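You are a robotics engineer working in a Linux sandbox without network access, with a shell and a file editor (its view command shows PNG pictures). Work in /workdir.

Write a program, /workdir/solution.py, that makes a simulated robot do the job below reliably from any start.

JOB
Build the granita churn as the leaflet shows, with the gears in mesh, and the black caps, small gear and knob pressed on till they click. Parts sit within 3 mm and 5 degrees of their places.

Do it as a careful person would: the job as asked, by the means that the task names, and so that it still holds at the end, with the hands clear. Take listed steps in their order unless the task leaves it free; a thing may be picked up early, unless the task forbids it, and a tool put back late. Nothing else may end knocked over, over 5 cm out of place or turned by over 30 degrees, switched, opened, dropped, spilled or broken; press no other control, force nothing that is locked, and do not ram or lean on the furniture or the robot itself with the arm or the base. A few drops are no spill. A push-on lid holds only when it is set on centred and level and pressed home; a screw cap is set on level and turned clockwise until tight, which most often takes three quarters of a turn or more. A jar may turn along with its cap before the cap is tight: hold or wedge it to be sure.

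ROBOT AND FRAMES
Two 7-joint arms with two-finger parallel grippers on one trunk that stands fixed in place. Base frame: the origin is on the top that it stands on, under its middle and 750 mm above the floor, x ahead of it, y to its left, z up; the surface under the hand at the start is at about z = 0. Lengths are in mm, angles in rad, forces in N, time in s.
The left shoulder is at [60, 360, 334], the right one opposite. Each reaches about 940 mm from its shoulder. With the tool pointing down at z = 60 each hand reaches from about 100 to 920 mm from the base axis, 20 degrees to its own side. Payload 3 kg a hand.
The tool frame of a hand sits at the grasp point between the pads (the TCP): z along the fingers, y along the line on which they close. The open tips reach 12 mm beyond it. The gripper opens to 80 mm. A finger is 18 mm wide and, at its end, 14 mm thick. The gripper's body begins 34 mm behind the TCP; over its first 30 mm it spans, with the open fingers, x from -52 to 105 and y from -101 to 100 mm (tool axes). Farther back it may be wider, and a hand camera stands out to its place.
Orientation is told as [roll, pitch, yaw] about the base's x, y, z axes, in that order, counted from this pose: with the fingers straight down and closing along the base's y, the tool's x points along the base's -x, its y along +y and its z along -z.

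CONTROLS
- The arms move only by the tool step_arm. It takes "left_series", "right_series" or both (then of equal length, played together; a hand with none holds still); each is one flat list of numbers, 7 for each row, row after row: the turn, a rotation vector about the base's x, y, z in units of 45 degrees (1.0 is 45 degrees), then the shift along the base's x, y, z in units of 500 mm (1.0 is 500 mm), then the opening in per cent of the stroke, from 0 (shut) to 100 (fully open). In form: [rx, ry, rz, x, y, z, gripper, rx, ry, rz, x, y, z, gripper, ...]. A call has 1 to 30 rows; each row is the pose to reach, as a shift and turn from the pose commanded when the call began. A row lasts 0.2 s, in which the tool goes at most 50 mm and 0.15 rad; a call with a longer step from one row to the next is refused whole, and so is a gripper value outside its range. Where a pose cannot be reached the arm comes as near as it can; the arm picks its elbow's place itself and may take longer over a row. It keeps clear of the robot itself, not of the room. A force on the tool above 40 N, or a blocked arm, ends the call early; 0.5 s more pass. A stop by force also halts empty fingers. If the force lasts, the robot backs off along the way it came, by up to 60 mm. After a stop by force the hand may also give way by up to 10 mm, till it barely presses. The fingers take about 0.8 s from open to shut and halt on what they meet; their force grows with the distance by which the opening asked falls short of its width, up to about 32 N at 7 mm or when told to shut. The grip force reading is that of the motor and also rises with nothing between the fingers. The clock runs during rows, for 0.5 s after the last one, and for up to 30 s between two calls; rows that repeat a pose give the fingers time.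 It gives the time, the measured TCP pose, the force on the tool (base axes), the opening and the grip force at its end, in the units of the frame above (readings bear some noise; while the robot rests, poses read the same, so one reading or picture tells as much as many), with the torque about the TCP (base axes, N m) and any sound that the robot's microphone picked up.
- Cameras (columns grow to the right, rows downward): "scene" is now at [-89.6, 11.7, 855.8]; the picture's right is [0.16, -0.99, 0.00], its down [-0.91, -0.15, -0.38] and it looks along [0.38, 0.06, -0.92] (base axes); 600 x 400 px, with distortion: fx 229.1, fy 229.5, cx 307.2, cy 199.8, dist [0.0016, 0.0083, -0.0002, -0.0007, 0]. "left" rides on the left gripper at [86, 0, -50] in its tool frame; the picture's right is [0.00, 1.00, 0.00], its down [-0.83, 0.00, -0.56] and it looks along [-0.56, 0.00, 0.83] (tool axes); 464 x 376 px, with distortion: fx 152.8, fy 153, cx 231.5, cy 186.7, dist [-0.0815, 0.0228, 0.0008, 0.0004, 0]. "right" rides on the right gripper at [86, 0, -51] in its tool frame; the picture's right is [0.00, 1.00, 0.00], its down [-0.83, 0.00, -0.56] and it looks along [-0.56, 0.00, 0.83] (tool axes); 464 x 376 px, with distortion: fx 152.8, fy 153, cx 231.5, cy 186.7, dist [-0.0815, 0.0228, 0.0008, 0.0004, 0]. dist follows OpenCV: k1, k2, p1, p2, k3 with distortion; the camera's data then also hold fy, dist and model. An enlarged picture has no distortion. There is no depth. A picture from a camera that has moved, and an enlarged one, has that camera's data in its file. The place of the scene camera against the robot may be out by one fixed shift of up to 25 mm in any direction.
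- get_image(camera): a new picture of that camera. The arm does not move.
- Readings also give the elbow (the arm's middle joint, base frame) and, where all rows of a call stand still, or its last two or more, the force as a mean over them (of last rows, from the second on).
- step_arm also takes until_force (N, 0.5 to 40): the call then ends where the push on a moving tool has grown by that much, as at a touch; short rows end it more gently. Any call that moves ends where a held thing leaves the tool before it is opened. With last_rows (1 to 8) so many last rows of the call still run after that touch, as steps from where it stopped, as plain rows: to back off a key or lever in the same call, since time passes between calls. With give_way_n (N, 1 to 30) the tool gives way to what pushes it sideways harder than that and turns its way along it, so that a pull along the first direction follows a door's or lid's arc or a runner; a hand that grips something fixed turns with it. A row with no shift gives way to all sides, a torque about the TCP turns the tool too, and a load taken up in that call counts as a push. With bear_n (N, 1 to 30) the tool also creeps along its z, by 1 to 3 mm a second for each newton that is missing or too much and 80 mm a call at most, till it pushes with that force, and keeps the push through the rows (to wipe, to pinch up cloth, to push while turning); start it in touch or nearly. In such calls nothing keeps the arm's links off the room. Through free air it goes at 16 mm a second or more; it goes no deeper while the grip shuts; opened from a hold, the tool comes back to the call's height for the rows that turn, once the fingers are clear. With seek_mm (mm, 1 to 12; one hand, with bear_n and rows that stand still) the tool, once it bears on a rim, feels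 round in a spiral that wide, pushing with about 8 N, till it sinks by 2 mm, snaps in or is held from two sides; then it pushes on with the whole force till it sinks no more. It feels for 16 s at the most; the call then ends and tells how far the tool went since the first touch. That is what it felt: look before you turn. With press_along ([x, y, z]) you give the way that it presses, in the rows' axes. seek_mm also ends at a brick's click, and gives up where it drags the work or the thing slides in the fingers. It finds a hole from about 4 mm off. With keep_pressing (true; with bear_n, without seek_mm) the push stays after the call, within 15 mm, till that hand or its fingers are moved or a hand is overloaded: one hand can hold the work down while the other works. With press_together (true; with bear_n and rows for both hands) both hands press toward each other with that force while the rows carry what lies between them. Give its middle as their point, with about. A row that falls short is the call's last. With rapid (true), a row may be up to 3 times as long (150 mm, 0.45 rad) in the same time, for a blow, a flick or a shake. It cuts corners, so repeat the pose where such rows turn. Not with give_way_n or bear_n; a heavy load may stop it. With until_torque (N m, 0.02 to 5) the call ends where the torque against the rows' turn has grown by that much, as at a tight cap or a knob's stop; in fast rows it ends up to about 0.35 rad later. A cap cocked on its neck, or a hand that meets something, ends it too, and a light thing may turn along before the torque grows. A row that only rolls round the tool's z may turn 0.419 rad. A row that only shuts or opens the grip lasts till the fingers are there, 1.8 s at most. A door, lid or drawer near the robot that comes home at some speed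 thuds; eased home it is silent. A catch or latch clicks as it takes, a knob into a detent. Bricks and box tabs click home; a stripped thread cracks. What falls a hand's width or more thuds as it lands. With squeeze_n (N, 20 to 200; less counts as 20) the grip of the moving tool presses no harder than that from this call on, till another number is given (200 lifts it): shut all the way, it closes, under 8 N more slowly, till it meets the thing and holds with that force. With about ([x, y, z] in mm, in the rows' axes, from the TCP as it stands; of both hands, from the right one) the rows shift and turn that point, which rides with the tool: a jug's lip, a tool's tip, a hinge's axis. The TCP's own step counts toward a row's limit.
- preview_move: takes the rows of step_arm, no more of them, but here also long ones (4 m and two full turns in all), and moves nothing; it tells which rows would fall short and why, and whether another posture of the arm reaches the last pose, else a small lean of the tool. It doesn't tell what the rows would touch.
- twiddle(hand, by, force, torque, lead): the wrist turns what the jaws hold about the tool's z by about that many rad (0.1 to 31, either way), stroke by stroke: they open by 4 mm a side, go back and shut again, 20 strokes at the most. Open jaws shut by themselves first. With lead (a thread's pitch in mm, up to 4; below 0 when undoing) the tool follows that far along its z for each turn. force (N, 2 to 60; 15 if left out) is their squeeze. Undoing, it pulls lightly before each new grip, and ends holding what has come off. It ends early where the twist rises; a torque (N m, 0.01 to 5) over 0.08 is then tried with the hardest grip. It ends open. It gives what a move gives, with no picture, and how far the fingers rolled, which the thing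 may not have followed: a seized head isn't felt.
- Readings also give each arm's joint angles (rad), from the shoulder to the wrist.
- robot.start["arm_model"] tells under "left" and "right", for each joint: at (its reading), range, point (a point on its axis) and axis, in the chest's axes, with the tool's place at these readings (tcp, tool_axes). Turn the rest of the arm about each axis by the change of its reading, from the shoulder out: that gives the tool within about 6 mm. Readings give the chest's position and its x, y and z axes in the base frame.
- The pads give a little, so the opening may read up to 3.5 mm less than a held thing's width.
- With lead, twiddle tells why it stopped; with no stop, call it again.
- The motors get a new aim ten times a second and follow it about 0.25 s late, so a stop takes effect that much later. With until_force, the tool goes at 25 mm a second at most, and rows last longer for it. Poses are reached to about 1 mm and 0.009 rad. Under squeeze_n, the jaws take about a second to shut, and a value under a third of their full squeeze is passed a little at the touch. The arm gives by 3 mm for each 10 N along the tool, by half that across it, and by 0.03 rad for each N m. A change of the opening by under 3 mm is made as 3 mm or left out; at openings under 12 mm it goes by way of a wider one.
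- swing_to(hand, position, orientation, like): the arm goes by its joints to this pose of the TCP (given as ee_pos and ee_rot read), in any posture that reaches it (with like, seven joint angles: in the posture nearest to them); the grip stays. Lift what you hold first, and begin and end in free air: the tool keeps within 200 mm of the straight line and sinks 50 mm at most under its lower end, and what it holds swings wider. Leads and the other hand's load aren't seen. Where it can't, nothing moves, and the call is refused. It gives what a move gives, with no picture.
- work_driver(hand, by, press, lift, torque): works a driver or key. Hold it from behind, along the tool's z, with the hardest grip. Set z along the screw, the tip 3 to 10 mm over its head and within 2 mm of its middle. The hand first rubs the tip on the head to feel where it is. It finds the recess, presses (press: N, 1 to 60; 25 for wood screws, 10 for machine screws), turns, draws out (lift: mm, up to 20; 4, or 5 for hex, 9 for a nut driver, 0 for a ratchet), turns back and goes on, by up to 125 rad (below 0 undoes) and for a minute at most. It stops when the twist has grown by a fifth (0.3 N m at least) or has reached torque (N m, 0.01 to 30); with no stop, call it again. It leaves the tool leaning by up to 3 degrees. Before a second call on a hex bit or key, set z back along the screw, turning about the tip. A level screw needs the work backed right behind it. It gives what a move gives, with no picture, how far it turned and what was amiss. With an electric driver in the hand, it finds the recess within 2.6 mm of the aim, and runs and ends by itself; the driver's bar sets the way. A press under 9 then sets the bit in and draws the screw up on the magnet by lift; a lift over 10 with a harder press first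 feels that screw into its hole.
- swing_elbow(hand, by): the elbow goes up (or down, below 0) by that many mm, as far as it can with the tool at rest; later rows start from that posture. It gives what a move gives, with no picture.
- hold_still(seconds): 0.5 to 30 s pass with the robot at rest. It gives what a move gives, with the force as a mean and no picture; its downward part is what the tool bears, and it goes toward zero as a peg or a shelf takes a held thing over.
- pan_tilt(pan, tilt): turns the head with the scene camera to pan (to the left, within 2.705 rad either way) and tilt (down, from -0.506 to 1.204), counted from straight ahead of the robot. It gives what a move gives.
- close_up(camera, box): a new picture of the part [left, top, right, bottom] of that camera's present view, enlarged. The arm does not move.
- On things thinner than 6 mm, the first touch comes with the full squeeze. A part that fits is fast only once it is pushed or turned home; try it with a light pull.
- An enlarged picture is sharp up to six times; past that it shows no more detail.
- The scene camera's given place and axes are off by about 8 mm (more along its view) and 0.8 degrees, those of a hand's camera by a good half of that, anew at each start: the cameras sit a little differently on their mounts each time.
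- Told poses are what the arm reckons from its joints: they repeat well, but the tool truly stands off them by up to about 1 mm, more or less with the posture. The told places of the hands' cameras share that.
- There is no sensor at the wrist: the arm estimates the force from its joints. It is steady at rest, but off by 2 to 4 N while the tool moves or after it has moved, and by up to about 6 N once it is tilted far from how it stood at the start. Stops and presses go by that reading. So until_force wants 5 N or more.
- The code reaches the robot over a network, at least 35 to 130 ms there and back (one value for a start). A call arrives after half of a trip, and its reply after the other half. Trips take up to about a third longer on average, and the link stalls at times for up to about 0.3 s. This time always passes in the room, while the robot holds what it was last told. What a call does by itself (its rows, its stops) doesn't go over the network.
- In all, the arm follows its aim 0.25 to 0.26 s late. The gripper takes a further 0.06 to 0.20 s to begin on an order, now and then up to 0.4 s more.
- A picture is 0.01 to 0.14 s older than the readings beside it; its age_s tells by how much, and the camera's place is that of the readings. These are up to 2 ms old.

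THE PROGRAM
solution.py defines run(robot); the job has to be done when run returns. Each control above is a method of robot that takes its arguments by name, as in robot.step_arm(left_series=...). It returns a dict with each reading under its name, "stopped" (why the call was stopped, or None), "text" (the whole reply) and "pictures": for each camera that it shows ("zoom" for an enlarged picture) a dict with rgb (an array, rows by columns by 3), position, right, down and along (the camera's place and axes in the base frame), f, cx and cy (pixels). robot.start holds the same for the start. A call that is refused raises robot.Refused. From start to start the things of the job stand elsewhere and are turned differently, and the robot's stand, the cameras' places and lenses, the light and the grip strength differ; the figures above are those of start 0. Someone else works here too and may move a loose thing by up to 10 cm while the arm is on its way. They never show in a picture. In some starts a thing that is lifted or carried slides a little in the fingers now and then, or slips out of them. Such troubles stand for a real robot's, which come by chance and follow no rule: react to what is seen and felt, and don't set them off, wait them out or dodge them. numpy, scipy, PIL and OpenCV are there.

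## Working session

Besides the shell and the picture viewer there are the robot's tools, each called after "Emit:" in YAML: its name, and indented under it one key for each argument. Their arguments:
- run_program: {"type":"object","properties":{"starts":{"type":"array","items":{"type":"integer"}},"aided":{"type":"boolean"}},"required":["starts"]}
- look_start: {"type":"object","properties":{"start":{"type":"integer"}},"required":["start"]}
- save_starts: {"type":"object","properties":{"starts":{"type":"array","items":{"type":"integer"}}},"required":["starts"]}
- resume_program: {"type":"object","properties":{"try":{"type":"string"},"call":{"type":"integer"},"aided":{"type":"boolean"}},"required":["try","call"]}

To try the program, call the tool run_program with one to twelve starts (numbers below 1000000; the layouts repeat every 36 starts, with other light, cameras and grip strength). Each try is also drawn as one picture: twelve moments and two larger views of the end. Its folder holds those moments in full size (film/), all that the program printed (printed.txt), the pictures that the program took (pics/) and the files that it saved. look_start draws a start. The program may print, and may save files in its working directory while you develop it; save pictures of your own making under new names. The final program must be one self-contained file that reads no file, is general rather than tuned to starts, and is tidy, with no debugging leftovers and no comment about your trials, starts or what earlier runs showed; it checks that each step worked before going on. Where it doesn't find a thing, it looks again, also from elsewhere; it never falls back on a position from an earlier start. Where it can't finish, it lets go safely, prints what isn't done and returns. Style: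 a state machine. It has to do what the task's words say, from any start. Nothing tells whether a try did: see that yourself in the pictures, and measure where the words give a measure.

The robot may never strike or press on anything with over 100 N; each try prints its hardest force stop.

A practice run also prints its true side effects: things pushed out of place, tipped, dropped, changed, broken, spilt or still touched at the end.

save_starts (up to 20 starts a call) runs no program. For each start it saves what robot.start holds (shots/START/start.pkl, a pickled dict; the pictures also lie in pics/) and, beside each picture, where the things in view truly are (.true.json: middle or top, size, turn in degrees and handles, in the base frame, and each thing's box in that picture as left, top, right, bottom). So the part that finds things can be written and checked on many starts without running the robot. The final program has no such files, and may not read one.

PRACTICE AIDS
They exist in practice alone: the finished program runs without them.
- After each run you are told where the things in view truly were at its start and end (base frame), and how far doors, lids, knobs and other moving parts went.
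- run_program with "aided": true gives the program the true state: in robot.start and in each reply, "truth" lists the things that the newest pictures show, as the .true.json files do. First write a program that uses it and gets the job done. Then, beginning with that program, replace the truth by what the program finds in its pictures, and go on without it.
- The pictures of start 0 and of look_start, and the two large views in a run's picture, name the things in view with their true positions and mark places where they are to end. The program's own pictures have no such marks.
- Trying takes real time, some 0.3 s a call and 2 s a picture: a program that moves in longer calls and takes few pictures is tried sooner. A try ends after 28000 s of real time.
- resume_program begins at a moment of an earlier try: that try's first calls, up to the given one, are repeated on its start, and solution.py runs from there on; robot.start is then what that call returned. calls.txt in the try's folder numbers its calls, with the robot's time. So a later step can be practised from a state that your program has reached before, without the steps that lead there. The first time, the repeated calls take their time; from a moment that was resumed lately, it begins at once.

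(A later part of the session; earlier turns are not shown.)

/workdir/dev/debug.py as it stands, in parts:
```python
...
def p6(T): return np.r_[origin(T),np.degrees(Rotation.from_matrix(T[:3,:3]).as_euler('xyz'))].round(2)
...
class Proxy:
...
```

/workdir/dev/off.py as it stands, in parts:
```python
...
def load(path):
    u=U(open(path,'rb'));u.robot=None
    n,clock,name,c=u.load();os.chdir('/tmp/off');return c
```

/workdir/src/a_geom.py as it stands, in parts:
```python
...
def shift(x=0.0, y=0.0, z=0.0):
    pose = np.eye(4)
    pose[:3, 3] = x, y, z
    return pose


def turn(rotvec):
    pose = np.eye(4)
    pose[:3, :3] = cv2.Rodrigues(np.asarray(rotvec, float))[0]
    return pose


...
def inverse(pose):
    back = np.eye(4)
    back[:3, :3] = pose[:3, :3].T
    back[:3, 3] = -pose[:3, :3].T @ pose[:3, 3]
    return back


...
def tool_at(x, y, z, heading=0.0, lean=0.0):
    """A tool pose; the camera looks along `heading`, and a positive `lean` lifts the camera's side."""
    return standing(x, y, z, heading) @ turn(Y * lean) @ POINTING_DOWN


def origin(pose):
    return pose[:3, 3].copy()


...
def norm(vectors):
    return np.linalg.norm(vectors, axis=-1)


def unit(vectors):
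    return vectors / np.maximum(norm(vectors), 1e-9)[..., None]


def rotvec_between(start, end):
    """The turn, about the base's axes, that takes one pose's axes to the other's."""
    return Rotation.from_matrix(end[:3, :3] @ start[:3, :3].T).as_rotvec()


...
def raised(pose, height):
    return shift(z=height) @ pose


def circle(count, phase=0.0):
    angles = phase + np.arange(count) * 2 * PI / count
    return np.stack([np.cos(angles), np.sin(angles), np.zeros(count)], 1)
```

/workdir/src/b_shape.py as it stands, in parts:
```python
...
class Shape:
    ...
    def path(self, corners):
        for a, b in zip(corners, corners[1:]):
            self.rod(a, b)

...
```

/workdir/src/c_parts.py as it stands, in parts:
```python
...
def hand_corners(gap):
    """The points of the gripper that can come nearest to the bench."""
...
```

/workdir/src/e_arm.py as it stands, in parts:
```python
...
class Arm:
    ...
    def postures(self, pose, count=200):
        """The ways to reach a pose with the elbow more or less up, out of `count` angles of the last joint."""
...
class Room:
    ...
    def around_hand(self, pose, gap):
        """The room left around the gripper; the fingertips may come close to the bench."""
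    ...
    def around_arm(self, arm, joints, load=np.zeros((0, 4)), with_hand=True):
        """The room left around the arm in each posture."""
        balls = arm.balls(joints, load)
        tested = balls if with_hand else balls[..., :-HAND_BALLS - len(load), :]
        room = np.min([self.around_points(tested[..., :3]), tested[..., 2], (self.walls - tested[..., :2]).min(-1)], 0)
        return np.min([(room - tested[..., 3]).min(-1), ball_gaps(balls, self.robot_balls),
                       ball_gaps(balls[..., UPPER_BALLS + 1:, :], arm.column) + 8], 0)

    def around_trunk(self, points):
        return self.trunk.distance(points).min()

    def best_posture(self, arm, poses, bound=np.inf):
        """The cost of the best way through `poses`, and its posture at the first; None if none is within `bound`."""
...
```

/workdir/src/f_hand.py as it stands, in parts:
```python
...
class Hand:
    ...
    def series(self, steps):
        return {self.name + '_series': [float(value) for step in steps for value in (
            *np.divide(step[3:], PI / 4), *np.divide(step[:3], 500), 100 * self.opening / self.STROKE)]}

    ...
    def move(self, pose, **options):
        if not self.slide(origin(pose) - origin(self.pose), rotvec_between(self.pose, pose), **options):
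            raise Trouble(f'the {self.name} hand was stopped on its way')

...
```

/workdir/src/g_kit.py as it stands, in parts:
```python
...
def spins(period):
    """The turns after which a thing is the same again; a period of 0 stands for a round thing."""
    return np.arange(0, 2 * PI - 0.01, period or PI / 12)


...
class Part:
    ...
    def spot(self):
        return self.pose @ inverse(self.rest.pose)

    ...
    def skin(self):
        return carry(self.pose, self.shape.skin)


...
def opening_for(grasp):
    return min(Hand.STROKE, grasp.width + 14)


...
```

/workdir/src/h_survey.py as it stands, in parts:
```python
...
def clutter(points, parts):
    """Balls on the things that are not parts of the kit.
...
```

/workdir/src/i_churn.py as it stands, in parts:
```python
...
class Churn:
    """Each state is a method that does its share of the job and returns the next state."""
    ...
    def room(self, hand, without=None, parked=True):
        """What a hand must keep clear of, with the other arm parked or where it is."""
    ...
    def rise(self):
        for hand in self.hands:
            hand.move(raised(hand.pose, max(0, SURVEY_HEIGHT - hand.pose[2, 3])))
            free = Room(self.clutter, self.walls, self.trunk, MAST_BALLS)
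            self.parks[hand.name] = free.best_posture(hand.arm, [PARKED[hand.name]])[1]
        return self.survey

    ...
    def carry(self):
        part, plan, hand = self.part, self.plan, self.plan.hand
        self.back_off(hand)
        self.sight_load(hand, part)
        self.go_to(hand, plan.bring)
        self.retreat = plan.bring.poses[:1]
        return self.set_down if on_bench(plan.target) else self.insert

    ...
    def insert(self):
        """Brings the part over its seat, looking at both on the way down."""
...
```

```bash
cd /workdir && cat dev/debug.py dev/off.py dev/stub.py dev/ex.py dev/lg.sh dev/lib.py dev/show.py dev/mont.py dev/data.py dev/lay.py; cat /tmp/t.py; cat dev/resume.txt; ls runs/018_start0 runs/018_start0/ck; du -sh runs; df -h /workdir
```

```text
"""Development wrapper: logs, overlays and checkpoints around the state machine."""
import sys,os,time,glob,pickle,traceback,copy
sys.path.insert(0,'/workdir/dev')
import lib
from lib import *
np.set_printoptions(precision=2,suppress=True,linewidth=200)
STATES='route push_home rise survey find_stand calibrate map_bench choose approach grasp carry insert lower release check press recover give_up finish set_down seek_part seek_stand review redo'.split()
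LOG=[];G={'n':0,'clock':0,'state':'','truth':[]}
def log(*a):
    with open('log.txt','a') as f: print(f"{G['clock']:6.1f}",*a,file=f)
def p6(T): return np.r_[origin(T),np.degrees(Rotation.from_matrix(T[:3,:3]).as_euler('xyz'))].round(2)
def short(t):
    t=str(t or '');i=t.find('; the commanded pose');return (t[:i] if i>0 else t)[:260].replace('the force on the tool changed by as much as was asked','TOUCH')
def true_near(part):
    m=(part.skin.min(0)+part.skin.max(0))/2
    t=[x for x in G['truth'] if 'centre' in x]
    if t:
        x=min(t,key=lambda x:norm(np.array(x['centre'])-m));return f"mine {m.round(1)} true {x['centre']} yaw {x['yaw']} tilt {x['tilt']} z {x['foot_top_z']}"
    return ''
class Proxy:
    def __init__(s,r): s._r=r;s.start=r.start;s.Refused=r.Refused
    def __getattr__(s,name):
        f=getattr(s._r,name)
        def call(**k):
            try: r=f(**k)
            except s.Refused as e: log('   REFUSED',name,str(e)[:200],np.round(k.get('position',0)),np.round(k.get('like',0),2));raise
            G['n']+=1
            if 'clock' in r: G['clock']=r['clock']
            if r.get('truth'): G['truth']=r['truth']
            if name in('step_arm','swing_to','hold_still'):
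                h=k.get('hand') or ('left' if 'left_series' in k else 'right')
                ser=k.get(h+'_series');opt={a:b for a,b in k.items() if a not in(h+'_series','hand','position','orientation','like')}
                extra={a:b for a,b in r.items() if not a.startswith(('left_','right_','chest','head','truth','text','pictures','clock','stopped','left joints allow','right joints allow'))}
                log('  ',name[:5],h[0],(len(ser)//7,(np.array(ser[-4:-1])*500).round(1).tolist(),round(ser[-1]*.8)) if ser else '',opt or '','->',r[h+'_ee_pos'],'F',r[h+'_force'],'gap',r[h+'_finger_gap'],short(r['stopped']),extra or '')
            elif name=='preview_move' and 'every row' not in r['text']: log('   preview',r['text'][:300])
            return r
        return call
def save(view,items,text):
    os.makedirs('dbg',exist_ok=True)
    cv2.imwrite(f"dbg/{G['clock']:06.1f}_{len(os.listdir('dbg')):03d}_{G['state']}.jpg",overlay(view,items,text=text),[cv2.IMWRITE_JPEG_QUALITY,92])
_fit=lib.fit
def fit_(shape,pose,views,freedom,*a,**k):
    p,s=_fit(shape,pose,views,freedom,*a,**k)
    if sys._getframe(1).f_code.co_name!='settle':
        d=inverse(pose)@p;log('     fit',sys._getframe(1).f_code.co_name,p6(d),round(s,2))
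        for v in views[:2]: save(v,[(shape,p)],f"{G['clock']:.0f} {G['state']} {s:.2f}")
    return p,s
lib.fit=fit_
_settle=lib.settle
def settle_(rest,spot,views,span=8.0):
    p,m=_settle(rest,spot,views,span)
    if sys._getframe(1).f_code.co_name=='sight_loose':
        log('     settle',p6(inverse(spot)@p)[[0,1,5]],'at',p6(p)[[0,1,5]],round(m,2));save(views[0],[(rest.shape,p)],f"{G['clock']:.0f} {G['state']} {m:.2f}")
    return p,m
lib.settle=settle_
_cand=lib.candidates
def cand_(kind,views,count):
    f=_cand(kind,views,count);log('     cand',kind.name,[(round(m,2),kind.rests.index(r),p6(s)[[0,1,5]].round().astype(int).tolist()) for m,r,s in f[:count+2]]);return f
lib.candidates=cand_
KINDS={k.name:k for k in vars(lib).values() if isinstance(k,Kind)}
class P(pickle.Pickler):
    def persistent_id(s,o):
        if isinstance(o,Proxy): return 'robot'
        if isinstance(o,View): return 'none'
        if isinstance(o,Kind): return ('kind',o.name)
        if isinstance(o,(Rest,Shape)):
            for k in KINDS.values():
                if o is k.shape: return ('shape',k.name)
                for i,r in enumerate(k.rests):
                    if o is r: return ('rest',k.name,i)
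            if isinstance(o,Shape): return 'trunk'
class U(pickle.Unpickler):
    def persistent_load(s,i):
        if i=='robot': return s.robot
        if i=='none': return None
        if i=='trunk': return trunk_shape([(60,-360,334),(60,360,334)])
        k=KINDS[i[1]];return k if i[0]=='kind' else k.shape if i[0]=='shape' else k.rests[i[2]]
def wrapstate(name):
    f=getattr(Churn,name)
    def g(self):
        G['state']=name;t=time.process_time()
        log('STATE',name,len(self.built),self.part.kind.name if self.part else '','calls',G['n'])
        if name in('choose','insert','lower','check','carry','recover') and self.parts[1:]:
            os.makedirs('ck',exist_ok=True)
            with open(f"ck/{G['n']:04d}_{name}.pkl",'wb') as o: P(o).dump((G['n'],G['clock'],name,self))
        try: r=f(self)
        except (Trouble,self.robot.Refused) as e: log('TROUBLE',e);raise
        if name in('choose','route') and self.plan and r in(self.approach,self.carry):
            pl=self.plan;log('     plan',self.part.kind.name,pl.hand.name,'cost',round(pl.cost,2),'grasp',round(pl.grasp.width),pl.grasp.cost,'fetch',round(pl.fetch.cost,2),p6(pl.fetch.poses[2]@POINTING_DOWN),'bring',round(pl.bring.cost,2),p6(pl.bring.poses[2]@POINTING_DOWN),'cpu',round(time.process_time()-t,1))
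        if name=='calibrate': log('     stand',p6(self.stand.pose),[p6(h.correction) for h in self.hands],'walls',self.walls)
        if name=='check': log('     local',self.part.kind.name,p6(self.part.local),true_near(self.part)[:230])
        if name=='map_bench':
            from data import cloud_pic
            cv2.imwrite('cloud.png',cloud_pic(np.vstack([self.clutter[:,:3]]+[p.skin for p in self.parts])))
        return r
    g.__name__=name;setattr(Churn,name,g)
for n in STATES:
    if hasattr(Churn,n): wrapstate(n)
def run(robot):
    robot=Proxy(robot);t=time.time()
    try:
        if robot.start.get('clock',1)==0 and 'arm_model' in robot.start: Churn(robot).run()
        else:
            u=U(open(open('/workdir/dev/resume.txt').read().strip(),'rb'));u.robot=robot
            G['n'],G['clock'],name,c=u.load();print('resumed',G['clock'],robot.start.get('clock'))
            c.parks={h.name:Room(c.clutter[:0],c.walls,c.trunk,MAST_BALLS).best_posture(h.arm,[PARKED[h.name]])[1] for h in c.hands};[setattr(h.arm,'fence',np.vstack([(*h.arm.shoulder[:2],z)+circle(90)*min(104,88+z/3) for z in range(5,200,8)])) for h in c.hands]
            c.__dict__.setdefault('retreat',[])
            first=getattr(c,name);c.rise=first;c.run()
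    except Exception: traceback.print_exc(file=sys.stdout,limit=-4)
    print('real',round(time.time()-t),'cpu',round(time.process_time()))
import sys,os
sys.path.insert(0,'/workdir/dev')
os.makedirs('/tmp/off',exist_ok=True)
from debug import *
import debug
def load(path):
    u=U(open(path,'rb'));u.robot=None
    n,clock,name,c=u.load();os.chdir('/tmp/off');return c
import sys; sys.path.insert(0,'/workdir/dev')
from debug import run
"""Experiments from a checkpoint."""
import sys;sys.path.insert(0,'/workdir/dev')
from debug import *
import debug
def start(robot,path):
    robot=Proxy(robot);u=U(open(path,'rb'));u.robot=robot
    G['n'],G['clock'],name,c=u.load();return c
def say(h,tag=''):
    r=h.reading;print(tag,r[h.name+'_ee_pos'],r[h.name+'_force'],r[h.name+'_wrist_torque'],short(r['stopped'])[:120])
def truth(h,*names):
    h.look_wide()
    for t in G['truth']:
        if any(n in t['name'] for n in names): print('  ',t['name'],t['centre'],t['yaw'],t['tilt'],t['foot_top_z'])
#!/bin/bash
# usage: lg.sh RUN [pattern]
grep -E "${2:-plan|local|TROUBLE|preview|TOUCH|REFUSED|stopped|sound|click}" /workdir/runs/$1*/log.txt | sed 's/{.until_force.: /{uf /; s/stopped in row/row/; s/ (left hand)//; s/ (right hand)//; s/   */ /g' | cut -c1-${3:-240}
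import glob,sys,pickle
sys.path.insert(0,'/workdir/dev')
for _f in sorted(glob.glob('/workdir/src/*.py')):
    exec(compile(open(_f).read(),_f,'exec'))
from mont import mont
def tool_of(state,h):
    T=np.eye(4);T[:3,:3]=Rotation.from_euler('xyz',state[h+'_ee_rot']).as_matrix();T=T@POINTING_DOWN;T[:3,3]=state[h+'_ee_pos'];return T
def overlay(view,items,scale=1,flip=True,spacing=4,text=''):
    im=(255*(view.rgb[:,:,::-1]/255.)**0.75).astype(np.uint8)
    im=cv2.resize(im,None,fx=scale,fy=scale,interpolation=cv2.INTER_CUBIC)
    for shape,pose in items:
        pts,n,ex=visible_edges(shape,pose,view,spacing)
        for u,e in zip((view.project(carry(pose,pts))+0.5)*scale-0.5,ex):
            cv2.circle(im,(int(round(u[0]*16)),int(round(u[1]*16))),10,(255,0,255) if e.any() else (0,255,0),-1,cv2.LINE_AA,4)
    if flip: im=im[::-1,::-1].copy()
    if text: cv2.putText(im,text,(3,14),0,0.5,(0,255,0),1)
    return im
def ba(build,dims,free_dims,poses,obs,mounts,pose_free=(0,1,5),reaches=(12,8,5,3,2,2,1.5),verbose=True,mount_sig=(5,5,5,.01,.01,.01),view_sig=None):
    """obs: (view, told camera pose, mount key or None, pose index). dims measured with poses and mounts."""
    dims=dict(dims);poses=[p.copy() for p in poses];mounts=dict(mounts)
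    fm=[k for k in mounts if mount_sig is not None]
    tot={k:np.zeros(6) for k in mounts}
    vo=[np.zeros(6) for o in obs]
    for reach in reaches:
        n=len(free_dims)+len(poses)*len(pose_free)+6*len(fm);n0=n
        if view_sig is not None: n+=6*len(obs)
        J=[];r=[];w=[];vi=[]
        shape=build(dims); alt=[build({**dims,k:dims[k]+1e-3}) for k in free_dims]
        for io,(v,told,mk,pi) in enumerate(obs):
            v.pose=nudged(told@mounts[mk],vo[io]);pose=poses[pi]
            eye=carry(inverse(pose),origin(v.pose));sp=5*v.pixel_size(origin(pose))*1.00137
            P,D=shape.edges(eye,sp);keep=v.shows(carry(pose,P));keep[keep]=~shape.hides(P[keep],eye)
            if not keep.any(): continue
            P=P[keep];px=v.project(carry(pose,P));N,EX=edge_normals(shape,pose,v,P,D[keep])
            off,s=nearest_edges(v,px,N,EX,reach);j=np.zeros((len(P),n));c=0
            for a in alt:
                P2=a.edges(eye,sp)[0]
                if len(P2)==len(keep): j[:,c]=((v.project(carry(pose,P2[keep]))-px)*N).sum(1)/1e-3
                c+=1
            for k,ax in enumerate(pose_free):
                j[:,c+pi*len(pose_free)+k]=((v.project(carry(nudged(pose,np.eye(6)[ax]*1e-4),P))-px)*N).sum(1)/1e-4
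            c+=len(poses)*len(pose_free);p0=v.pose
            for ax in range(6):
                v.pose=nudged(p0,np.eye(6)[ax]*1e-4);d=((v.project(carry(pose,P))-px)*N).sum(1)/1e-4
                if mk in fm: j[:,c+6*fm.index(mk)+ax]=d
                if view_sig is not None: j[:,n0+6*io+ax]=d
            v.pose=p0;J.append(j);r.append(off);w.append(s);vi.append(np.full(len(s),io))
        J=np.vstack(J);r=np.concatenate(r);w=np.concatenate(w);vi=np.concatenate(vi)
        pr=np.full(n,1e-2);x0=np.zeros(n);c=len(free_dims)+len(poses)*len(pose_free)
        pr[:len(free_dims)]=0.5
        for i,k in enumerate(fm): pr[c+6*i:c+6*i+6]=1/np.array(mount_sig)**2;x0[c+6*i:c+6*i+6]=tot[k]
        if view_sig is not None: pr[n0:]=np.tile(10/np.array(view_sig)**2,len(obs));x0[n0:]=np.concatenate(vo)
        x=np.zeros(n)
        for wd in reach*np.array([.6,.4,.3,.25,.25]):
            t=w/(1+((r-J@x)/wd)**2)**2;H=J.T*t@J+np.diag(pr);x=np.linalg.solve(H,J.T*t@r-pr*x0)
        for i,k in enumerate(free_dims): dims[k]+=x[i]
        for i in range(len(poses)):
            s=np.zeros(6);s[list(pose_free)]=x[len(free_dims)+i*len(pose_free):][:len(pose_free)];poses[i]=nudged(poses[i],s)
        for i,k in enumerate(fm): mounts[k]=nudged(mounts[k],x[c+6*i:c+6*i+6]);tot[k]+=x[c+6*i:c+6*i+6]
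        if view_sig is not None:
            for i in range(len(obs)): vo[i]=vo[i]+x[n0+6*i:n0+6*i+6]
        e=r-J@x
    for io,(v,told,mk,pi) in enumerate(obs): v.pose=nudged(told@mounts[mk],vo[io])
    if verbose:
        sd=np.sqrt(np.diag(np.linalg.inv(H)))
        print('dims',{k:(round(float(dims[k]),2),round(float(sd[i]),2)) for i,k in enumerate(free_dims)})
        print('support',[round(float(np.mean((w>.25)[vi==i]&(abs(e[vi==i])<1.2))),2) for i in np.unique(vi)],'mad',round(np.median(abs(e[w>.25])),3))
        for p in poses: print('pose',origin(p).round(2),np.degrees(Rotation.from_matrix(p[:3,:3]).as_euler('xyz')).round(2))
        for k in fm: print('mount',k,tot[k][:3].round(2),np.degrees(tot[k][3:]).round(3))
        if view_sig is not None: print('view rms',np.sqrt(np.mean(np.square(vo),0))[:3].round(2),np.degrees(np.sqrt(np.mean(np.square(vo),0))[3:]).round(3))
    return dims,poses,mounts
import sys,pickle,cv2,numpy as np
sys.path.insert(0,'/workdir/dev')
from mont import mont
# show.py run idxs cols scale
S=pickle.load(open(sys.argv[1]+'/shots.pkl','rb'))
idx=eval(sys.argv[2]); ims=[]
for i in idx:
    im=S[i]['rgb'][::-1,::-1,::-1].copy()
    im=(255*(im/255.)**0.75).astype(np.uint8)
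    cv2.putText(im,f"{i} {S[i]['tag']}",(3,14),0,0.5,(0,255,0),1); ims.append(im)
mont('/tmp/a.png',ims,int(sys.argv[3]),float(sys.argv[4]))
print(len(S))
import sys, cv2, numpy as np
def mont(out, files, cols=2, scale=1.0, rot=False):
    ims=[cv2.imread(f) if isinstance(f,str) else f for f in files]
    if rot: ims=[i[::-1,::-1] for i in ims]
    ims=[cv2.resize(i,None,fx=scale,fy=scale,interpolation=cv2.INTER_CUBIC if scale>1 else cv2.INTER_AREA) for i in ims]
    h=max(i.shape[0] for i in ims); w=max(i.shape[1] for i in ims)
    rows=(len(ims)+cols-1)//cols
    M=np.zeros((rows*h,cols*w,3),np.uint8)
    for k,i in enumerate(ims):
        r,c=divmod(k,cols); M[r*h:r*h+i.shape[0],c*w:c*w+i.shape[1]]=i
    cv2.imwrite(out,M)
if __name__=='__main__':
    a=sys.argv
    mont(a[1],a[5:],int(a[2]),float(a[3]),int(a[4]))
from lib import *
np.set_printoptions(precision=2,suppress=True,linewidth=200)
def load(d):
    S=pickle.load(open(d+'/shots.pkl','rb'));T=pickle.load(open(d+'/truth.pkl','rb'));return S,T
def calibrated(d):
    S,T=load(d);V=[View(s,camera_pose(s)) for s in S if s['tag']=='survey']
    rest=STAND.rests[0];q,m=settle(rest,proposals(rest,V,1)[0],V);C={}
    for h in('right','left'):
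        W=[]
        for s in S:
            if s['tag']=='stand' and s['cam']==h:
                v=View(s,camera_pose(s),[(hand_shape(80),tool_of(s['state'],h))]);v.told=v.pose;W.append(v)
        C[h]=np.eye(4)
        if W:
            p,sup=fit(rest.shape,q,W,(8,8,1,0,0,.05),(20,14,10,7,5,3,2,2),(8,8,8,.02,.02,.02));C[h]=inverse(W[0].told)@W[0].pose
    out={}
    for s in S:
        if s['tag'] in('survey','wide'):
            v=View(s,camera_pose(s)@C[s['cam']],[(hand_shape(80),tool_of(s['state'],s['cam']))]);v.colours;out.setdefault(s['tag'],[]).append(v)
    return out,T,p
def cloud_pic(P):
    I=np.zeros((420,900,3),np.uint8);P=P[P[:,2].argsort()]
    col=cv2.applyColorMap(np.clip(P[:,2]/280*255,0,255).astype(np.uint8)[:,None],cv2.COLORMAP_JET)[:,0]
    for p,c in zip(P,col): cv2.circle(I,(int((700-p[1])/2),int((780-p[0])/2)),1,c.tolist(),-1)
    return I
import json, collections, numpy as np
D=collections.defaultdict(list)
for s in range(36):
    seen={}
    for c in ('scene','left','right'):
        d=json.load(open(f'shots/{s}/pics/000_{c}.true.json'))
        for t in d['things']:
            seen[(t['name'],tuple(t['centre']))]=t
    cnt=collections.Counter(k[0] for k in seen)
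    for k,t in seen.items(): D[k[0]].append((s,t))
    st=[t for k,t in seen.items() if k[0]=='churn stand'][0]
    kn=[t for k,t in seen.items() if k[0]=='crank knob']
    print(s,st['centre'],st['yaw'],[(t['centre'],t['yaw'],t['tilt']) for t in kn], {k:v for k,v in cnt.items() if k in('chiller pack','locking cap')}, len(seen))
for n,l in D.items():
    c=np.array([t['centre'] for s,t in l]); 
    print(n,len(l),c.min(0),c.max(0),set(tuple(t['size']) for s,t in l) if len(set(tuple(t['size']) for s,t in l))<5 else 'many', set(t['tilt'] for s,t in l), set(k for s,t in l for k in t)-{'name','centre','size','yaw','tilt','foot_top_z','box'})
import sys;sys.path.insert(0,'/workdir/dev')
from off import *
c=load('/workdir/runs/018_start0/ck/0441_choose.pkl')
[setattr(h.arm,'fence',np.vstack([(*h.arm.shoulder[:2],z)+circle(90)*min(104,88+z/3) for z in range(5,200,8)])) for h in c.hands]
t=time.time();c.choose();print(open('log.txt').read()[-400:])
for k in KINDS.values(): print(k.name,len(k.rests[0].grasps))
/workdir/runs/014_start0/ck/0378_insert.pkl
runs/018_start0:
calls.txt
ck
dbg
film
film.png
log.txt
pics
printed.txt
solution.py

runs/018_start0/ck:
0378_insert.pkl
0390_lower.pkl
0397_check.pkl
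0404_choose.pkl
0418_carry.pkl
0423_insert.pkl
0430_lower.pkl
0434_check.pkl
0441_choose.pkl
0441_recover.pkl
502M	runs
Filesystem      Size  Used Avail Use% Mounted on
/dev/vda        252G  2.0G   80G   3% /
```

```bash
cd /workdir && cat > /tmp/t.py <<'EOF'
import sys;sys.path.insert(0,'/workdir/dev')
from off import *
c=load('/workdir/runs/018_start0/ck/0441_choose.pkl')
[setattr(h.arm,'fence',np.vstack([(*h.arm.shoulder[:2],z)+circle(90)*min(104,88+z/3) for z in range(5,200,8)])) for h in c.hands]
part=[p for p in c.parts if p.kind is CAP and p.holder is None][0]
print(p6(part.pose))
hand=c.hands[0];room=c.room(hand,without=part)
for p in c.parts: print(p.kind.name,p6(p.pose)[[0,1,2,5]])
for g in part.rest.grasps:
    out=[]
    for yaw in spins(0):
        pose=part.spot@turn(Z*yaw)@g.pose
        r=room.around_hand(pose,opening_for(g))
        if r>-3:
            ps=hand.arm.postures(pose)
            bp=room.best_posture(hand.arm,[pose])
            out.append((round(np.degrees(yaw)),round(r,1),len(ps),bp and round(bp[0],1), round(room.around_arm(hand.arm,ps,with_hand=False).max(),1) if len(ps) else None))
    print(p6(g.pose@POINTING_DOWN),g.cost,out)
EOF
python /tmp/t.py
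```

```text
[  54.85 -239.78    0.      0.      0.      0.  ]
stand [391.84  15.81  -0.19 -91.14]
chiller pack [390.37 -39.65  11.66  -1.71]
chiller pack [335.74  16.16  11.71  88.84]
chiller pack [447.19  15.11  11.02  88.49]
chiller pack [392.95  72.38  11.92 178.85]
can [391.09  15.71   6.03  43.86]
paddle [389.93  16.    16.79 -91.05]
lid [ 390.43   15.58  109.92 -151.14]
bridge [392.1   16.48 139.93 -91.5 ]
large gear [ 232.21 -217.63    0.   -165.  ]
cap [  54.85 -239.78    0.      0.  ]
cap [ 390.69  -69.05  150.96 -151.14]
small gear [ 351.66 -255.18    0.      0.  ]
knob [ 290.53 -322.12    8.5   160.16]
[ 0.   0.  15.7  0.   0.   0. ] 0.0 []
[ 0.79  0.   17.25  0.   11.46  0.  ] 0.5 []
[ -0.79   0.    17.25   0.   -11.46   0.  ] 0.6 []
[ 1.57  0.   18.28  0.   22.92  0.  ] 1.0 []
[ -1.57   0.    18.28   0.   -22.92   0.  ] 1.2 []
[ 2.06  0.   18.74  0.   34.38  0.  ] 1.8 []
[ -1.92   0.    17.68   0.   -31.51   0.  ] 2.0 [(270, np.float64(-1.2), 30, None, np.float64(11.5)), (285, np.float64(-2.5), 32, None, np.float64(6.5))]
[ 2.11  0.   17.61  0.   45.84  0.  ] 2.2 []
[ 1.62  0.   17.72  0.   52.71  0.  ] 2.6 [(60, np.float64(-1.3), 65, np.float64(1.9), np.float64(31.5)), (75, np.float64(-1.2), 62, np.float64(2.4), np.float64(16.5)), (90, np.float64(1.5), 58, None, np.float64(6.3)), (105, np.float64(-0.0), 56, None, np.float64(-16.1)), (120, np.float64(-2.6), 54, None, np.float64(6.2)), (135, np.float64(-2.1), 52, None, np.float64(-5.0))]
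[ -2.02   0.    18.2    0.   -35.52   0.  ] 2.8 [(240, np.float64(-1.2), 20, np.float64(3.9), np.float64(29.0)), (255, np.float64(-0.5), 8, None, np.float64(11.0)), (270, np.float64(1.8), 9, np.float64(3.7), np.float64(16.2)), (285, np.float64(0.1), 9, np.float64(3.7), np.float64(16.9)), (300, np.float64(-2.0), 18, None, np.float64(7.8))]
[ 2.85  0.   22.98  0.   57.3   0.  ] 3.0 [(45, np.float64(-2.3), 68, np.float64(2.2), np.float64(20.5)), (60, np.float64(2.0), 66, np.float64(1.6), np.float64(32.7)), (75, np.float64(3.0), 62, None, np.float64(5.8)), (90, np.float64(3.0), 59, None, np.float64(-6.8)), (105, np.float64(2.2), 57, None, np.float64(-30.2)), (120, np.float64(-2.0), 56, None, np.float64(0.7))]
[ -4.92   0.    17.68   0.   -31.51   0.  ] 3.0 [(240, np.float64(-1.2), 37, np.float64(3.2), np.float64(31.1)), (255, np.float64(-1.1), 31, np.float64(3.2), np.float64(39.1)), (270, np.float64(1.3), 28, None, np.float64(9.8)), (285, np.float64(0.0), 30, None, np.float64(8.3)), (300, np.float64(-2.6), 34, None, np.float64(-3.5))]
[ 5.11  0.   17.61  0.   45.84  0.  ] 3.2 []
[ 4.62  0.   17.72  0.   52.71  0.  ] 3.6 [(45, np.float64(-2.2), 67, np.float64(2.4), np.float64(22.2)), (60, np.float64(-0.2), 65, np.float64(1.8), np.float64(34.4)), (75, np.float64(1.6), 61, np.float64(2.4), np.float64(15.8)), (90, np.float64(3.0), 58, None, np.float64(5.4)), (105, np.float64(2.0), 56, None, np.float64(-19.0)), (120, np.float64(-0.1), 54, None, np.float64(4.4)), (135, np.float64(-1.5), 52, None, np.float64(-2.7))]
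[ -5.02   0.    18.2    0.   -35.52   0.  ] 3.8 [(240, np.float64(-1.1), 17, np.float64(4.1), np.float64(31.9)), (255, np.float64(1.9), 10, np.float64(3.8), np.float64(13.7)), (270, np.float64(3.0), 10, np.float64(3.6), np.float64(18.5)), (285, np.float64(2.3), 10, np.float64(3.6), np.float64(19.1)), (300, np.float64(0.5), 15, None, np.float64(10.4))]
[ 5.85  0.   22.98  0.   57.3   0.  ] 4.0 [(45, np.float64(0.2), 68, np.float64(2.1), np.float64(23.3)), (60, np.float64(3.0), 66, np.float64(1.4), np.float64(35.7)), (75, np.float64(3.0), 63, None, np.float64(5.6)), (90, np.float64(3.0), 59, None, np.float64(-7.1)), (105, np.float64(3.0), 57, None, np.float64(-33.2)), (120, np.float64(0.1), 55, None, np.float64(-0.6)), (135, np.float64(-2.8), 55, None, np.float64(0.9))]
```

View /workdir/runs/018_start0/film.png

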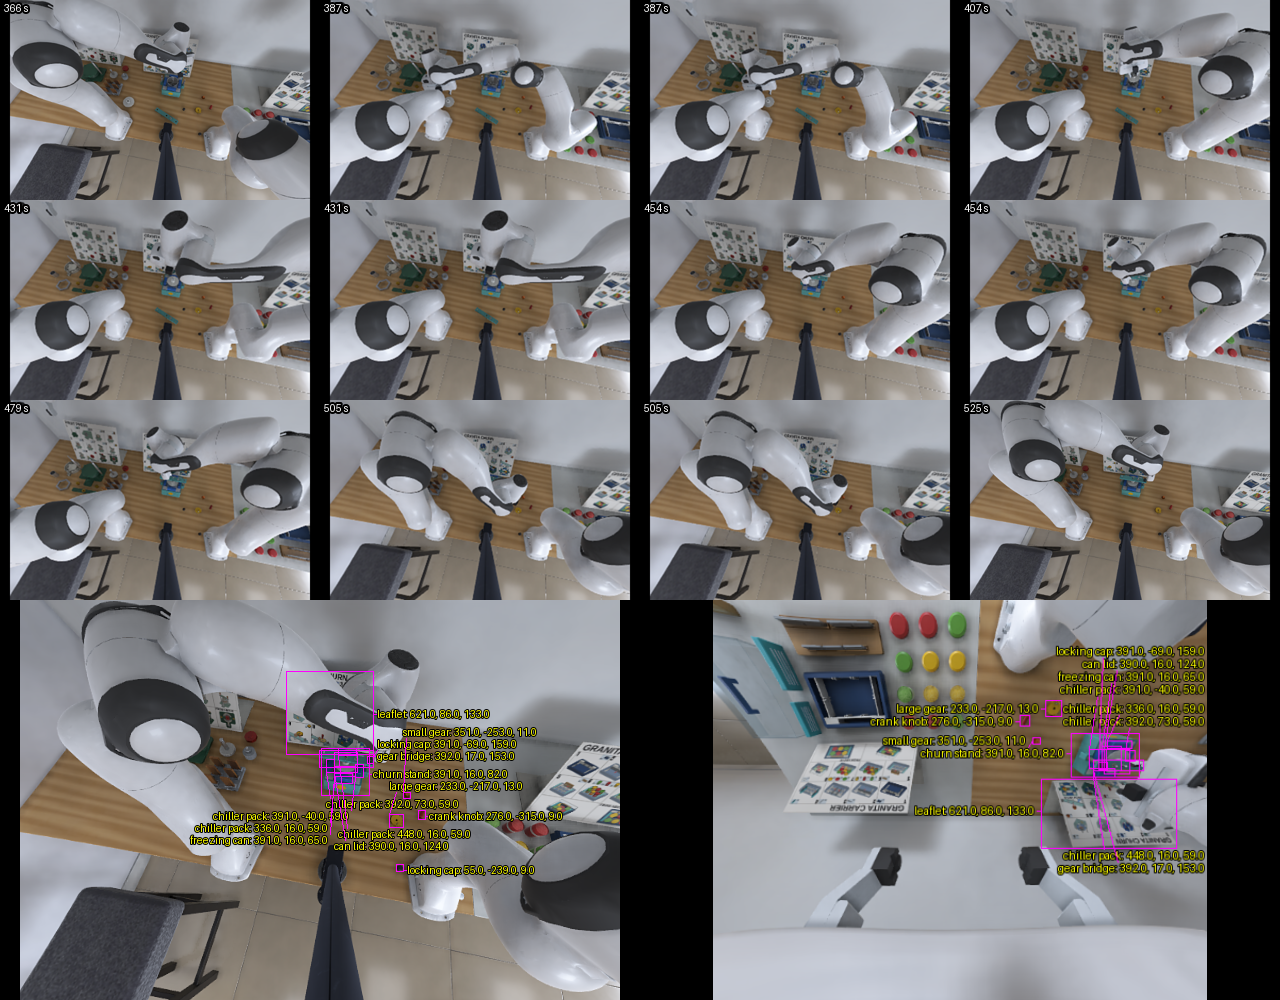

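```bash
cd /workdir && cat > /tmp/t.py <<'EOF'
import sys;sys.path.insert(0,'/workdir/dev')
from off import *
c=load('/workdir/runs/018_start0/ck/0441_choose.pkl')
[setattr(h.arm,'fence',np.vstack([(*h.arm.shoulder[:2],z)+circle(90)*min(104,88+z/3) for z in range(5,200,8)])) for h in c.hands]
part=[p for p in c.parts if p.kind is CAP and p.holder is None][0]
print([h.aimed for h in c.hands])
for hand in c.hands:
  room=c.room(hand,without=part);arm=hand.arm
  for g in part.rest.grasps:
    gap=opening_for(g);hold=g.pose;load=carry(inverse(hold),part.shape.skin[::8])
    for yaw in spins(0):
        end=part.spot@turn(Z*yaw)@g.pose
        r=room.around_hand(end,gap)
        if r>1.5:
            trunk = np.array([(0, 0), arm.shoulder[:2], arm.shoulder[:2] * (1, -1)])
            outward = min(origin(end)[:2] - trunk, key=norm)
            o=[]
            for drift in (0,70):
                near, hover = raised(end, NEAR), shift(*drift * unit(outward), 130) @ end
                found = room.best_posture(arm, [hover, near, end])
                passed = [shift(*(origin(hover) - origin(near)) * share) @ near for share in np.linspace(0, 1, 6)]
                o.append((found and round(float(found[0]),1),[round(float(room.around_hand(p,gap)),1) for p in passed],round(float(min(room.around_trunk(carry(p,load)) for p in passed)))))
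            print(hand.name,p6(g.pose@POINTING_DOWN)[[0,2,4]],round(np.degrees(yaw)),round(r,1),o)
EOF
python /tmp/t.py
```

```text
[True, True]
right [ -2.02  18.2  -35.52] 270 1.8 [(None, [2.8, 3.0, 1.2, 3.6, 2.4, 5.2], 23), (None, [2.8, 13.3, 23.9, 22.8, 20.8, 30.0], 23)]
right [ 2.85 22.98 57.3 ] 60 2.0 [(2.2, [-2.9, -3.7, -2.5, -2.9, -3.2, -2.4], 20), (2.1, [-2.9, 5.9, 13.6, 22.9, 30.0, 20.8], 20)]
right [ 2.85 22.98 57.3 ] 75 3.0 [(None, [1.1, 0.2, 1.8, 0.3, 0.7, 2.0], 21), (None, [1.1, 11.1, 19.7, 29.3, 30.0, 19.2], 21)]
right [ 2.85 22.98 57.3 ] 90 3.0 [(None, [4.3, 4.9, 5.9, 3.8, 5.4, 5.1], 21), (None, [4.3, 16.0, 25.3, 30.0, 19.7, 14.2], 21)]
right [ 2.85 22.98 57.3 ] 105 2.2 [(None, [2.4, 2.1, 3.7, 1.6, 2.6, 3.2], 23), (None, [2.4, 13.6, 22.4, 0.7, -14.2, -27.9], 23)]
right [ 4.62 17.72 52.71] 75 1.6 [(3.0, [0.7, 0.3, 1.3, 1.4, 3.2, 1.7], 21), (3.1, [0.7, 11.1, 19.5, 30.0, 30.0, 20.2], 21)]
right [ 4.62 17.72 52.71] 90 3.0 [(None, [3.3, 2.4, 4.0, 5.8, 7.5, 5.2], 21), (None, [3.3, 13.1, 25.4, 30.0, 26.6, 17.4], 21)]
right [ 4.62 17.72 52.71] 105 2.0 [(None, [1.1, 0.9, 1.7, 3.2, 5.0, 3.1], 23), (None, [1.1, 11.8, 22.2, 12.4, -6.3, -18.7], 23)]
right [ -5.02  18.2  -35.52] 255 1.9 [(None, [2.8, 2.4, 1.3, 2.9, 1.9, 3.6], 24), (None, [2.8, 12.3, 21.3, 24.6, 18.3, 29.9], 24)]
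right [ -5.02  18.2  -35.52] 270 3.0 [(None, [4.5, 5.4, 3.7, 5.3, 4.8, 6.9], 23), (None, [4.5, 15.1, 25.7, 21.7, 19.8, 27.3], 23)]
right [ -5.02  18.2  -35.52] 285 2.3 [(None, [3.1, 3.4, 1.7, 3.9, 2.8, 5.0], 22), (None, [3.1, 13.3, 23.6, 23.6, 18.2, 18.2], 22)]
right [ 5.85 22.98 57.3 ] 60 3.0 [(2.0, [-1.3, -2.4, -1.9, -2.2, -2.3, -1.3], 20), (2.1, [-1.3, 6.6, 14.2, 24.7, 30.0, 21.6], 20)]
right [ 5.85 22.98 57.3 ] 75 3.0 [(None, [2.8, 2.7, 4.0, 2.0, 3.2, 3.4], 21), (None, [2.8, 13.7, 22.3, 30.0, 27.7, 17.6], 21)]
right [ 5.85 22.98 57.3 ] 90 3.0 [(None, [6.0, 7.4, 7.6, 6.3, 7.7, 6.8], 21), (None, [6.0, 17.7, 27.8, 29.3, 15.8, 13.6], 21)]
right [ 5.85 22.98 57.3 ] 105 3.0 [(None, [4.1, 4.6, 5.8, 3.5, 5.2, 4.9], 23), (None, [4.1, 15.9, 25.0, -7.2, -16.9, -30.3], 23)]
left [ -2.02  18.2  -35.52] 270 1.8 [(None, [2.8, 3.0, 1.2, 3.6, 2.4, 5.2], 23), (None, [2.8, 13.3, 23.9, 22.8, 20.8, 30.0], 23)]
left [ 2.85 22.98 57.3 ] 60 2.0 [(None, [-2.9, -3.7, -2.5, -2.9, -3.2, -2.4], 20), (None, [-2.9, 5.9, 13.6, 22.9, 30.0, 20.8], 20)]
left [ 2.85 22.98 57.3 ] 75 3.0 [(None, [1.1, 0.2, 1.8, 0.3, 0.7, 2.0], 21), (None, [1.1, 11.1, 19.7, 29.3, 30.0, 19.2], 21)]
left [ 2.85 22.98 57.3 ] 90 3.0 [(None, [4.3, 4.9, 5.9, 3.8, 5.4, 5.1], 21), (None, [4.3, 16.0, 25.3, 30.0, 19.7, 14.2], 21)]
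left [ 2.85 22.98 57.3 ] 105 2.2 [(None, [2.4, 2.1, 3.7, 1.6, 2.6, 3.2], 23), (None, [2.4, 13.6, 22.4, 0.7, -14.2, -27.9], 23)]
left [ 4.62 17.72 52.71] 75 1.6 [(None, [0.7, 0.3, 1.3, 1.4, 3.2, 1.7], 21), (3.5, [0.7, 11.1, 19.5, 30.0, 30.0, 20.2], 21)]
left [ 4.62 17.72 52.71] 90 3.0 [(None, [3.3, 2.4, 4.0, 5.8, 7.5, 5.2], 21), (None, [3.3, 13.1, 25.4, 30.0, 26.6, 17.4], 21)]
left [ 4.62 17.72 52.71] 105 2.0 [(None, [1.1, 0.9, 1.7, 3.2, 5.0, 3.1], 23), (None, [1.1, 11.8, 22.2, 12.4, -6.3, -18.8], 23)]
left [ -5.02  18.2  -35.52] 255 1.9 [(None, [2.8, 2.4, 1.3, 2.9, 1.9, 3.6], 24), (None, [2.8, 12.3, 21.3, 24.6, 18.3, 29.9], 24)]
left [ -5.02  18.2  -35.52] 270 3.0 [(None, [4.5, 5.4, 3.7, 5.3, 4.8, 6.9], 23), (None, [4.5, 15.1, 25.7, 21.7, 19.8, 27.3], 23)]
left [ -5.02  18.2  -35.52] 285 2.3 [(None, [3.1, 3.4, 1.7, 3.9, 2.8, 5.0], 22), (None, [3.1, 13.3, 23.6, 23.6, 18.2, 18.2], 22)]
left [ 5.85 22.98 57.3 ] 60 3.0 [(None, [-1.3, -2.4, -1.9, -2.2, -2.3, -1.3], 20), (None, [-1.3, 6.6, 14.2, 24.7, 30.0, 21.6], 20)]
left [ 5.85 22.98 57.3 ] 75 3.0 [(None, [2.8, 2.7, 4.0, 2.0, 3.2, 3.4], 21), (None, [2.8, 13.7, 22.3, 30.0, 27.7, 17.6], 21)]
left [ 5.85 22.98 57.3 ] 90 3.0 [(None, [6.0, 7.4, 7.6, 6.3, 7.7, 6.8], 21), (None, [6.0, 17.7, 27.8, 29.3, 15.8, 13.6], 21)]
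left [ 5.85 22.98 57.3 ] 105 3.0 [(None, [4.1, 4.6, 5.8, 3.5, 5.2, 4.9], 23), (None, [4.1, 15.9, 25.0, -7.2, -16.9, -30.3], 23)]
```

```bash
cd /workdir && cat > solution.py <<'EOF'
import sys; sys.path.insert(0,'/workdir/dev')
from ex import *
def run(robot):
    robot=Proxy(robot)
    c=Churn(robot);c.rise()
    h=c.hands[0];ax=h.arm.shoulder[:2]
    a=np.radians(30);u=np.array([np.cos(a),np.sin(a)])
    for lean in (1.0,1.15,1.3,1.5,-0.55,-0.8):
        heading=a if lean>0 else a+PI
        top=tool_at(*(ax+u*230),200,heading,lean)
        room=c.room(h);f=room.best_posture(h.arm,[top,tool_at(*(ax+u*130),60,heading,lean)])
        if not f:
            ps=h.arm.postures(top);print('no best',lean,len(ps))
            if not len(ps): continue
            f=(0,ps[np.abs(ps[:,2]).argmin()])
        c.clutter=c.clutter[:0]
        try: c.go(h,f[1])
        except Exception as e: print('go',lean,e);continue
        for z in (45,80,140):
            lo,hi=60,200;why=''
            for _ in range(7):
                m=(lo+hi)/2;p=tool_at(*(ax+u*m),z,heading,lean);q=tool_at(*(ax+u*200),z,heading,lean)
                steps=[np.r_[origin(x)-origin(h.pose),rotvec_between(h.pose,x)] for x in (q,p)]
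                t=robot.preview_move(**h.series(steps))['text']
                if 'every row is in reach' in t: hi=m
                else: lo=m;why=t
            p=tool_at(*(ax+u*hi),z,heading,lean);cs=carry(p,hand_corners(80));r=norm(cs[:,:2]-ax)
            print(lean,z,'r',round(hi,1),'tips',r[:8].min().round(1),'mid tips',norm(carry(p,[(9,0,11.7),(-9,0,11.7)])[:,:2]-ax).min().round(1),'body',r[8:].min().round(1),why[:140])
        h.move(top)
EOF
sed -i 's/c.rise()/c.rise();c.clutter=c.clutter[:0]/' solution.py
```

```text
(no output)
```

Emit:
run_program:
  starts: [6]

```text
start 6: the program ran to its end; ended at 32 s after 142 calls; force stops 0; side effects: none; picture: runs/021_start6/film.png
truly, at the start (base frame, mm): churn stand middle [369.0, -380.0, 82.0], turned -90.0 degrees; chiller pack middle [106.0, -135.0, 47.0], turned 127.0 degrees; chiller pack middle [455.0, -60.0, 47.0], turned 160.0 degrees; chiller pack middle [350.0, -25.0, 47.0], turned -11.0 degrees; chiller pack middle [147.0, -223.0, 47.0], turned 119.0 degrees; freezing can middle [433.0, -175.0, 53.0], turned -66.0 degrees; can lid middle [253.0, -181.0, 14.0], turned 106.0 degrees; gear bridge middle [245.0, -380.0, 13.0], turned -90.0 degrees; large gear middle [487.0, -384.0, 13.0], turned -100.0 degrees; locking cap middle [155.0, -432.0, 9.0], turned -52.0 degrees; locking cap middle [331.0, -568.0, 9.0], turned -99.0 degrees; small gear middle [459.0, -568.0, 11.0], turned 6.0 degrees; crank knob middle [158.0, -298.0, 9.0], turned -62.0 degrees; press spindle middle [425.0, 35.0, 31.0], turned -90.0 degrees; handwheel middle [515.0, 60.0, 9.0], turned -90.0 degrees; spindle holder middle [425.0, 35.0, 15.0], turned -90.0 degrees
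truly, at the end (base frame, mm): churn stand middle [369.0, -380.0, 82.0], turned -90.0 degrees; chiller pack middle [106.0, -135.0, 47.0], turned 127.0 degrees; chiller pack middle [455.0, -60.0, 47.0], turned 160.0 degrees; chiller pack middle [350.0, -25.0, 47.0], turned -11.0 degrees; chiller pack middle [147.0, -223.0, 47.0], turned 119.0 degrees; freezing can middle [433.0, -175.0, 53.0], turned -66.0 degrees; churn paddle middle [96.0, -610.0, 75.0], turned -83.0 degrees; can lid middle [253.0, -181.0, 14.0], turned 106.0 degrees; gear bridge middle [245.0, -380.0, 13.0], turned -90.0 degrees; large gear middle [487.0, -384.0, 13.0], turned -100.0 degrees; locking cap middle [155.0, -432.0, 9.0], turned -52.0 degrees; locking cap middle [331.0, -568.0, 9.0], turned -99.0 degrees; small gear middle [459.0, -568.0, 11.0], turned 6.0 degrees; crank knob middle [158.0, -298.0, 9.0], turned -62.0 degrees; oak stave middle [260.0, 64.0, 47.0], turned -90.0 degrees; oak stave middle [300.0, 64.0, 47.0], turned -90.0 degrees
 tips 94.9 body 115.6 right hand would fall short: row 2 (row 2: the arm would meet the robot's body; short by 4.0 mm and 0.0 rad; no clear posture reaches the la
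1.3 45 r 108.1 tips 102.6 mid tips 94.4 body 129.8 right hand would fall short: row 2 (row 2: the arm would meet the robot's body; short by 4.0 mm and 0.0 rad; no clear posture reaches the la
1.3 80 r 108.1 tips 102.6 mid tips 94.4 body 129.8 right hand would fall short: row 2 (row 2: the arm would meet the robot's body; short by 4.0 mm and 0.0 rad; no clear posture reaches the la
1.3 140 r 108.1 tips 102.6 mid tips 94.4 body 129.8 right hand would fall short: row 2 (row 2: the arm would meet the robot's body; short by 4.0 mm and 0.0 rad; no clear posture reaches the la
1.5 45 r 107.0 tips 102.8 mid tips 94.7 body 148.3 right hand would fall short: row 2 (row 2: the arm would meet the robot's body; short by 4.0 mm and 0.0 rad; no clear posture reaches the la
1.5 80 r 107.0 tips 102.8 mid tips 94.7 body 148.3 right hand would fall short: row 2 (row 2: the arm would meet the robot's body; short by 4.0 mm and 0.0 rad; no clear posture reaches the la
1.5 140 r 107.0 tips 102.8 mid tips 94.7 body 148.3 right hand would fall short: row 2 (row 2: the arm would meet the robot's body; short by 4.0 mm and 0.0 rad; no clear posture reaches the la
no best -0.55 55
-0.55 45 r 150.8 tips 142.7 mid tips 137.0 body 130.6 right hand would fall short: row 2 (row 2: joint 4 at its end (1 is at the shoulder); short by 19.0 mm and 0.0 rad; no clear posture reaches
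-0.55 80 r 159.5 tips 151.1 mid tips 145.7 body 139.2 right hand would fall short: row 2 (row 2: joint 4 at its end (1 is at the shoulder); short by 19.0 mm and 0.0 rad; no clear posture reaches
-0.55 140 r 153.0 tips 144.8 mid tips 139.2 body 132.7 right hand would fall short: row 2 (row 2: joint 4 at its end (1 is at the shoulder); short by 21.0 mm and 0.0 rad; no clear posture reaches
-0.8 45 r 109.2 tips 102.7 mid tips 94.6 body 105.9 right hand would fall short: row 2 (row 2: joint 4 at its end (1 is at the shoulder); short by 4.0 mm and 0.0 rad; no clear posture reaches 
-0.8 80 r 112.5 tips 105.7 mid tips 97.8 body 109.2 right hand would fall short: row 2 (row 2: joint 4 at its end (1 is at the shoulder); short by 10.0 mm and 0.0 rad; no clear posture reaches
-0.8 140 r 111.4 tips 104.7 mid tips 96.7 body 108.1 right hand would fall short: row 2 (row 2: joint 4 at its end (1 is at the shoulder); short by 16.0 mm and 0.0 rad; no clear posture reaches
```

```bash
cd /workdir && cat runs/021_start6/printed.txt | cut -c1-150; cp dev/stub.py solution.py
```

```text
1.0 45 r 109.2 tips 102.6 mid tips 94.5 body 100.3 right hand would fall short: row 2 (row 2: the arm would meet the robot's body; short by 4.0 mm and
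1.0 80 r 109.2 tips 102.6 mid tips 94.5 body 100.3 right hand would fall short: row 2 (row 2: the arm would meet the robot's body; short by 4.0 mm and
1.0 140 r 109.2 tips 102.6 mid tips 94.5 body 100.3 right hand would fall short: row 2 (row 2: the arm would meet the robot's body; short by 4.0 mm an
1.15 45 r 109.2 tips 103.0 mid tips 94.9 body 115.6 right hand would fall short: row 2 (row 2: the arm would meet the robot's body; short by 4.0 mm an
1.15 80 r 109.2 tips 103.0 mid tips 94.9 body 115.6 right hand would fall short: row 2 (row 2: the arm would meet the robot's body; short by 4.0 mm an
1.15 140 r 109.2 tips 103.0 mid tips 94.9 body 115.6 right hand would fall short: row 2 (row 2: the arm would meet the robot's body; short by 4.0 mm a
1.3 45 r 108.1 tips 102.6 mid tips 94.4 body 129.8 right hand would fall short: row 2 (row 2: the arm would meet the robot's body; short by 4.0 mm and
1.3 80 r 108.1 tips 102.6 mid tips 94.4 body 129.8 right hand would fall short: row 2 (row 2: the arm would meet the robot's body; short by 4.0 mm and
1.3 140 r 108.1 tips 102.6 mid tips 94.4 body 129.8 right hand would fall short: row 2 (row 2: the arm would meet the robot's body; short by 4.0 mm an
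1.5 45 r 107.0 tips 102.8 mid tips 94.7 body 148.3 right hand would fall short: row 2 (row 2: the arm would meet the robot's body; short by 4.0 mm and
1.5 80 r 107.0 tips 102.8 mid tips 94.7 body 148.3 right hand would fall short: row 2 (row 2: the arm would meet the robot's body; short by 4.0 mm and
1.5 140 r 107.0 tips 102.8 mid tips 94.7 body 148.3 right hand would fall short: row 2 (row 2: the arm would meet the robot's body; short by 4.0 mm an
no best -0.55 55
-0.55 45 r 150.8 tips 142.7 mid tips 137.0 body 130.6 right hand would fall short: row 2 (row 2: joint 4 at its end (1 is at the shoulder); short by 1
-0.55 80 r 159.5 tips 151.1 mid tips 145.7 body 139.2 right hand would fall short: row 2 (row 2: joint 4 at its end (1 is at the shoulder); short by 1
-0.55 140 r 153.0 tips 144.8 mid tips 139.2 body 132.7 right hand would fall short: row 2 (row 2: joint 4 at its end (1 is at the shoulder); short by 
-0.8 45 r 109.2 tips 102.7 mid tips 94.6 body 105.9 right hand would fall short: row 2 (row 2: joint 4 at its end (1 is at the shoulder); short by 4.0
-0.8 80 r 112.5 tips 105.7 mid tips 97.8 body 109.2 right hand would fall short: row 2 (row 2: joint 4 at its end (1 is at the shoulder); short by 10.
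-0.8 140 r 111.4 tips 104.7 mid tips 96.7 body 108.1 right hand would fall short: row 2 (row 2: joint 4 at its end (1 is at the shoulder); short by 16
```

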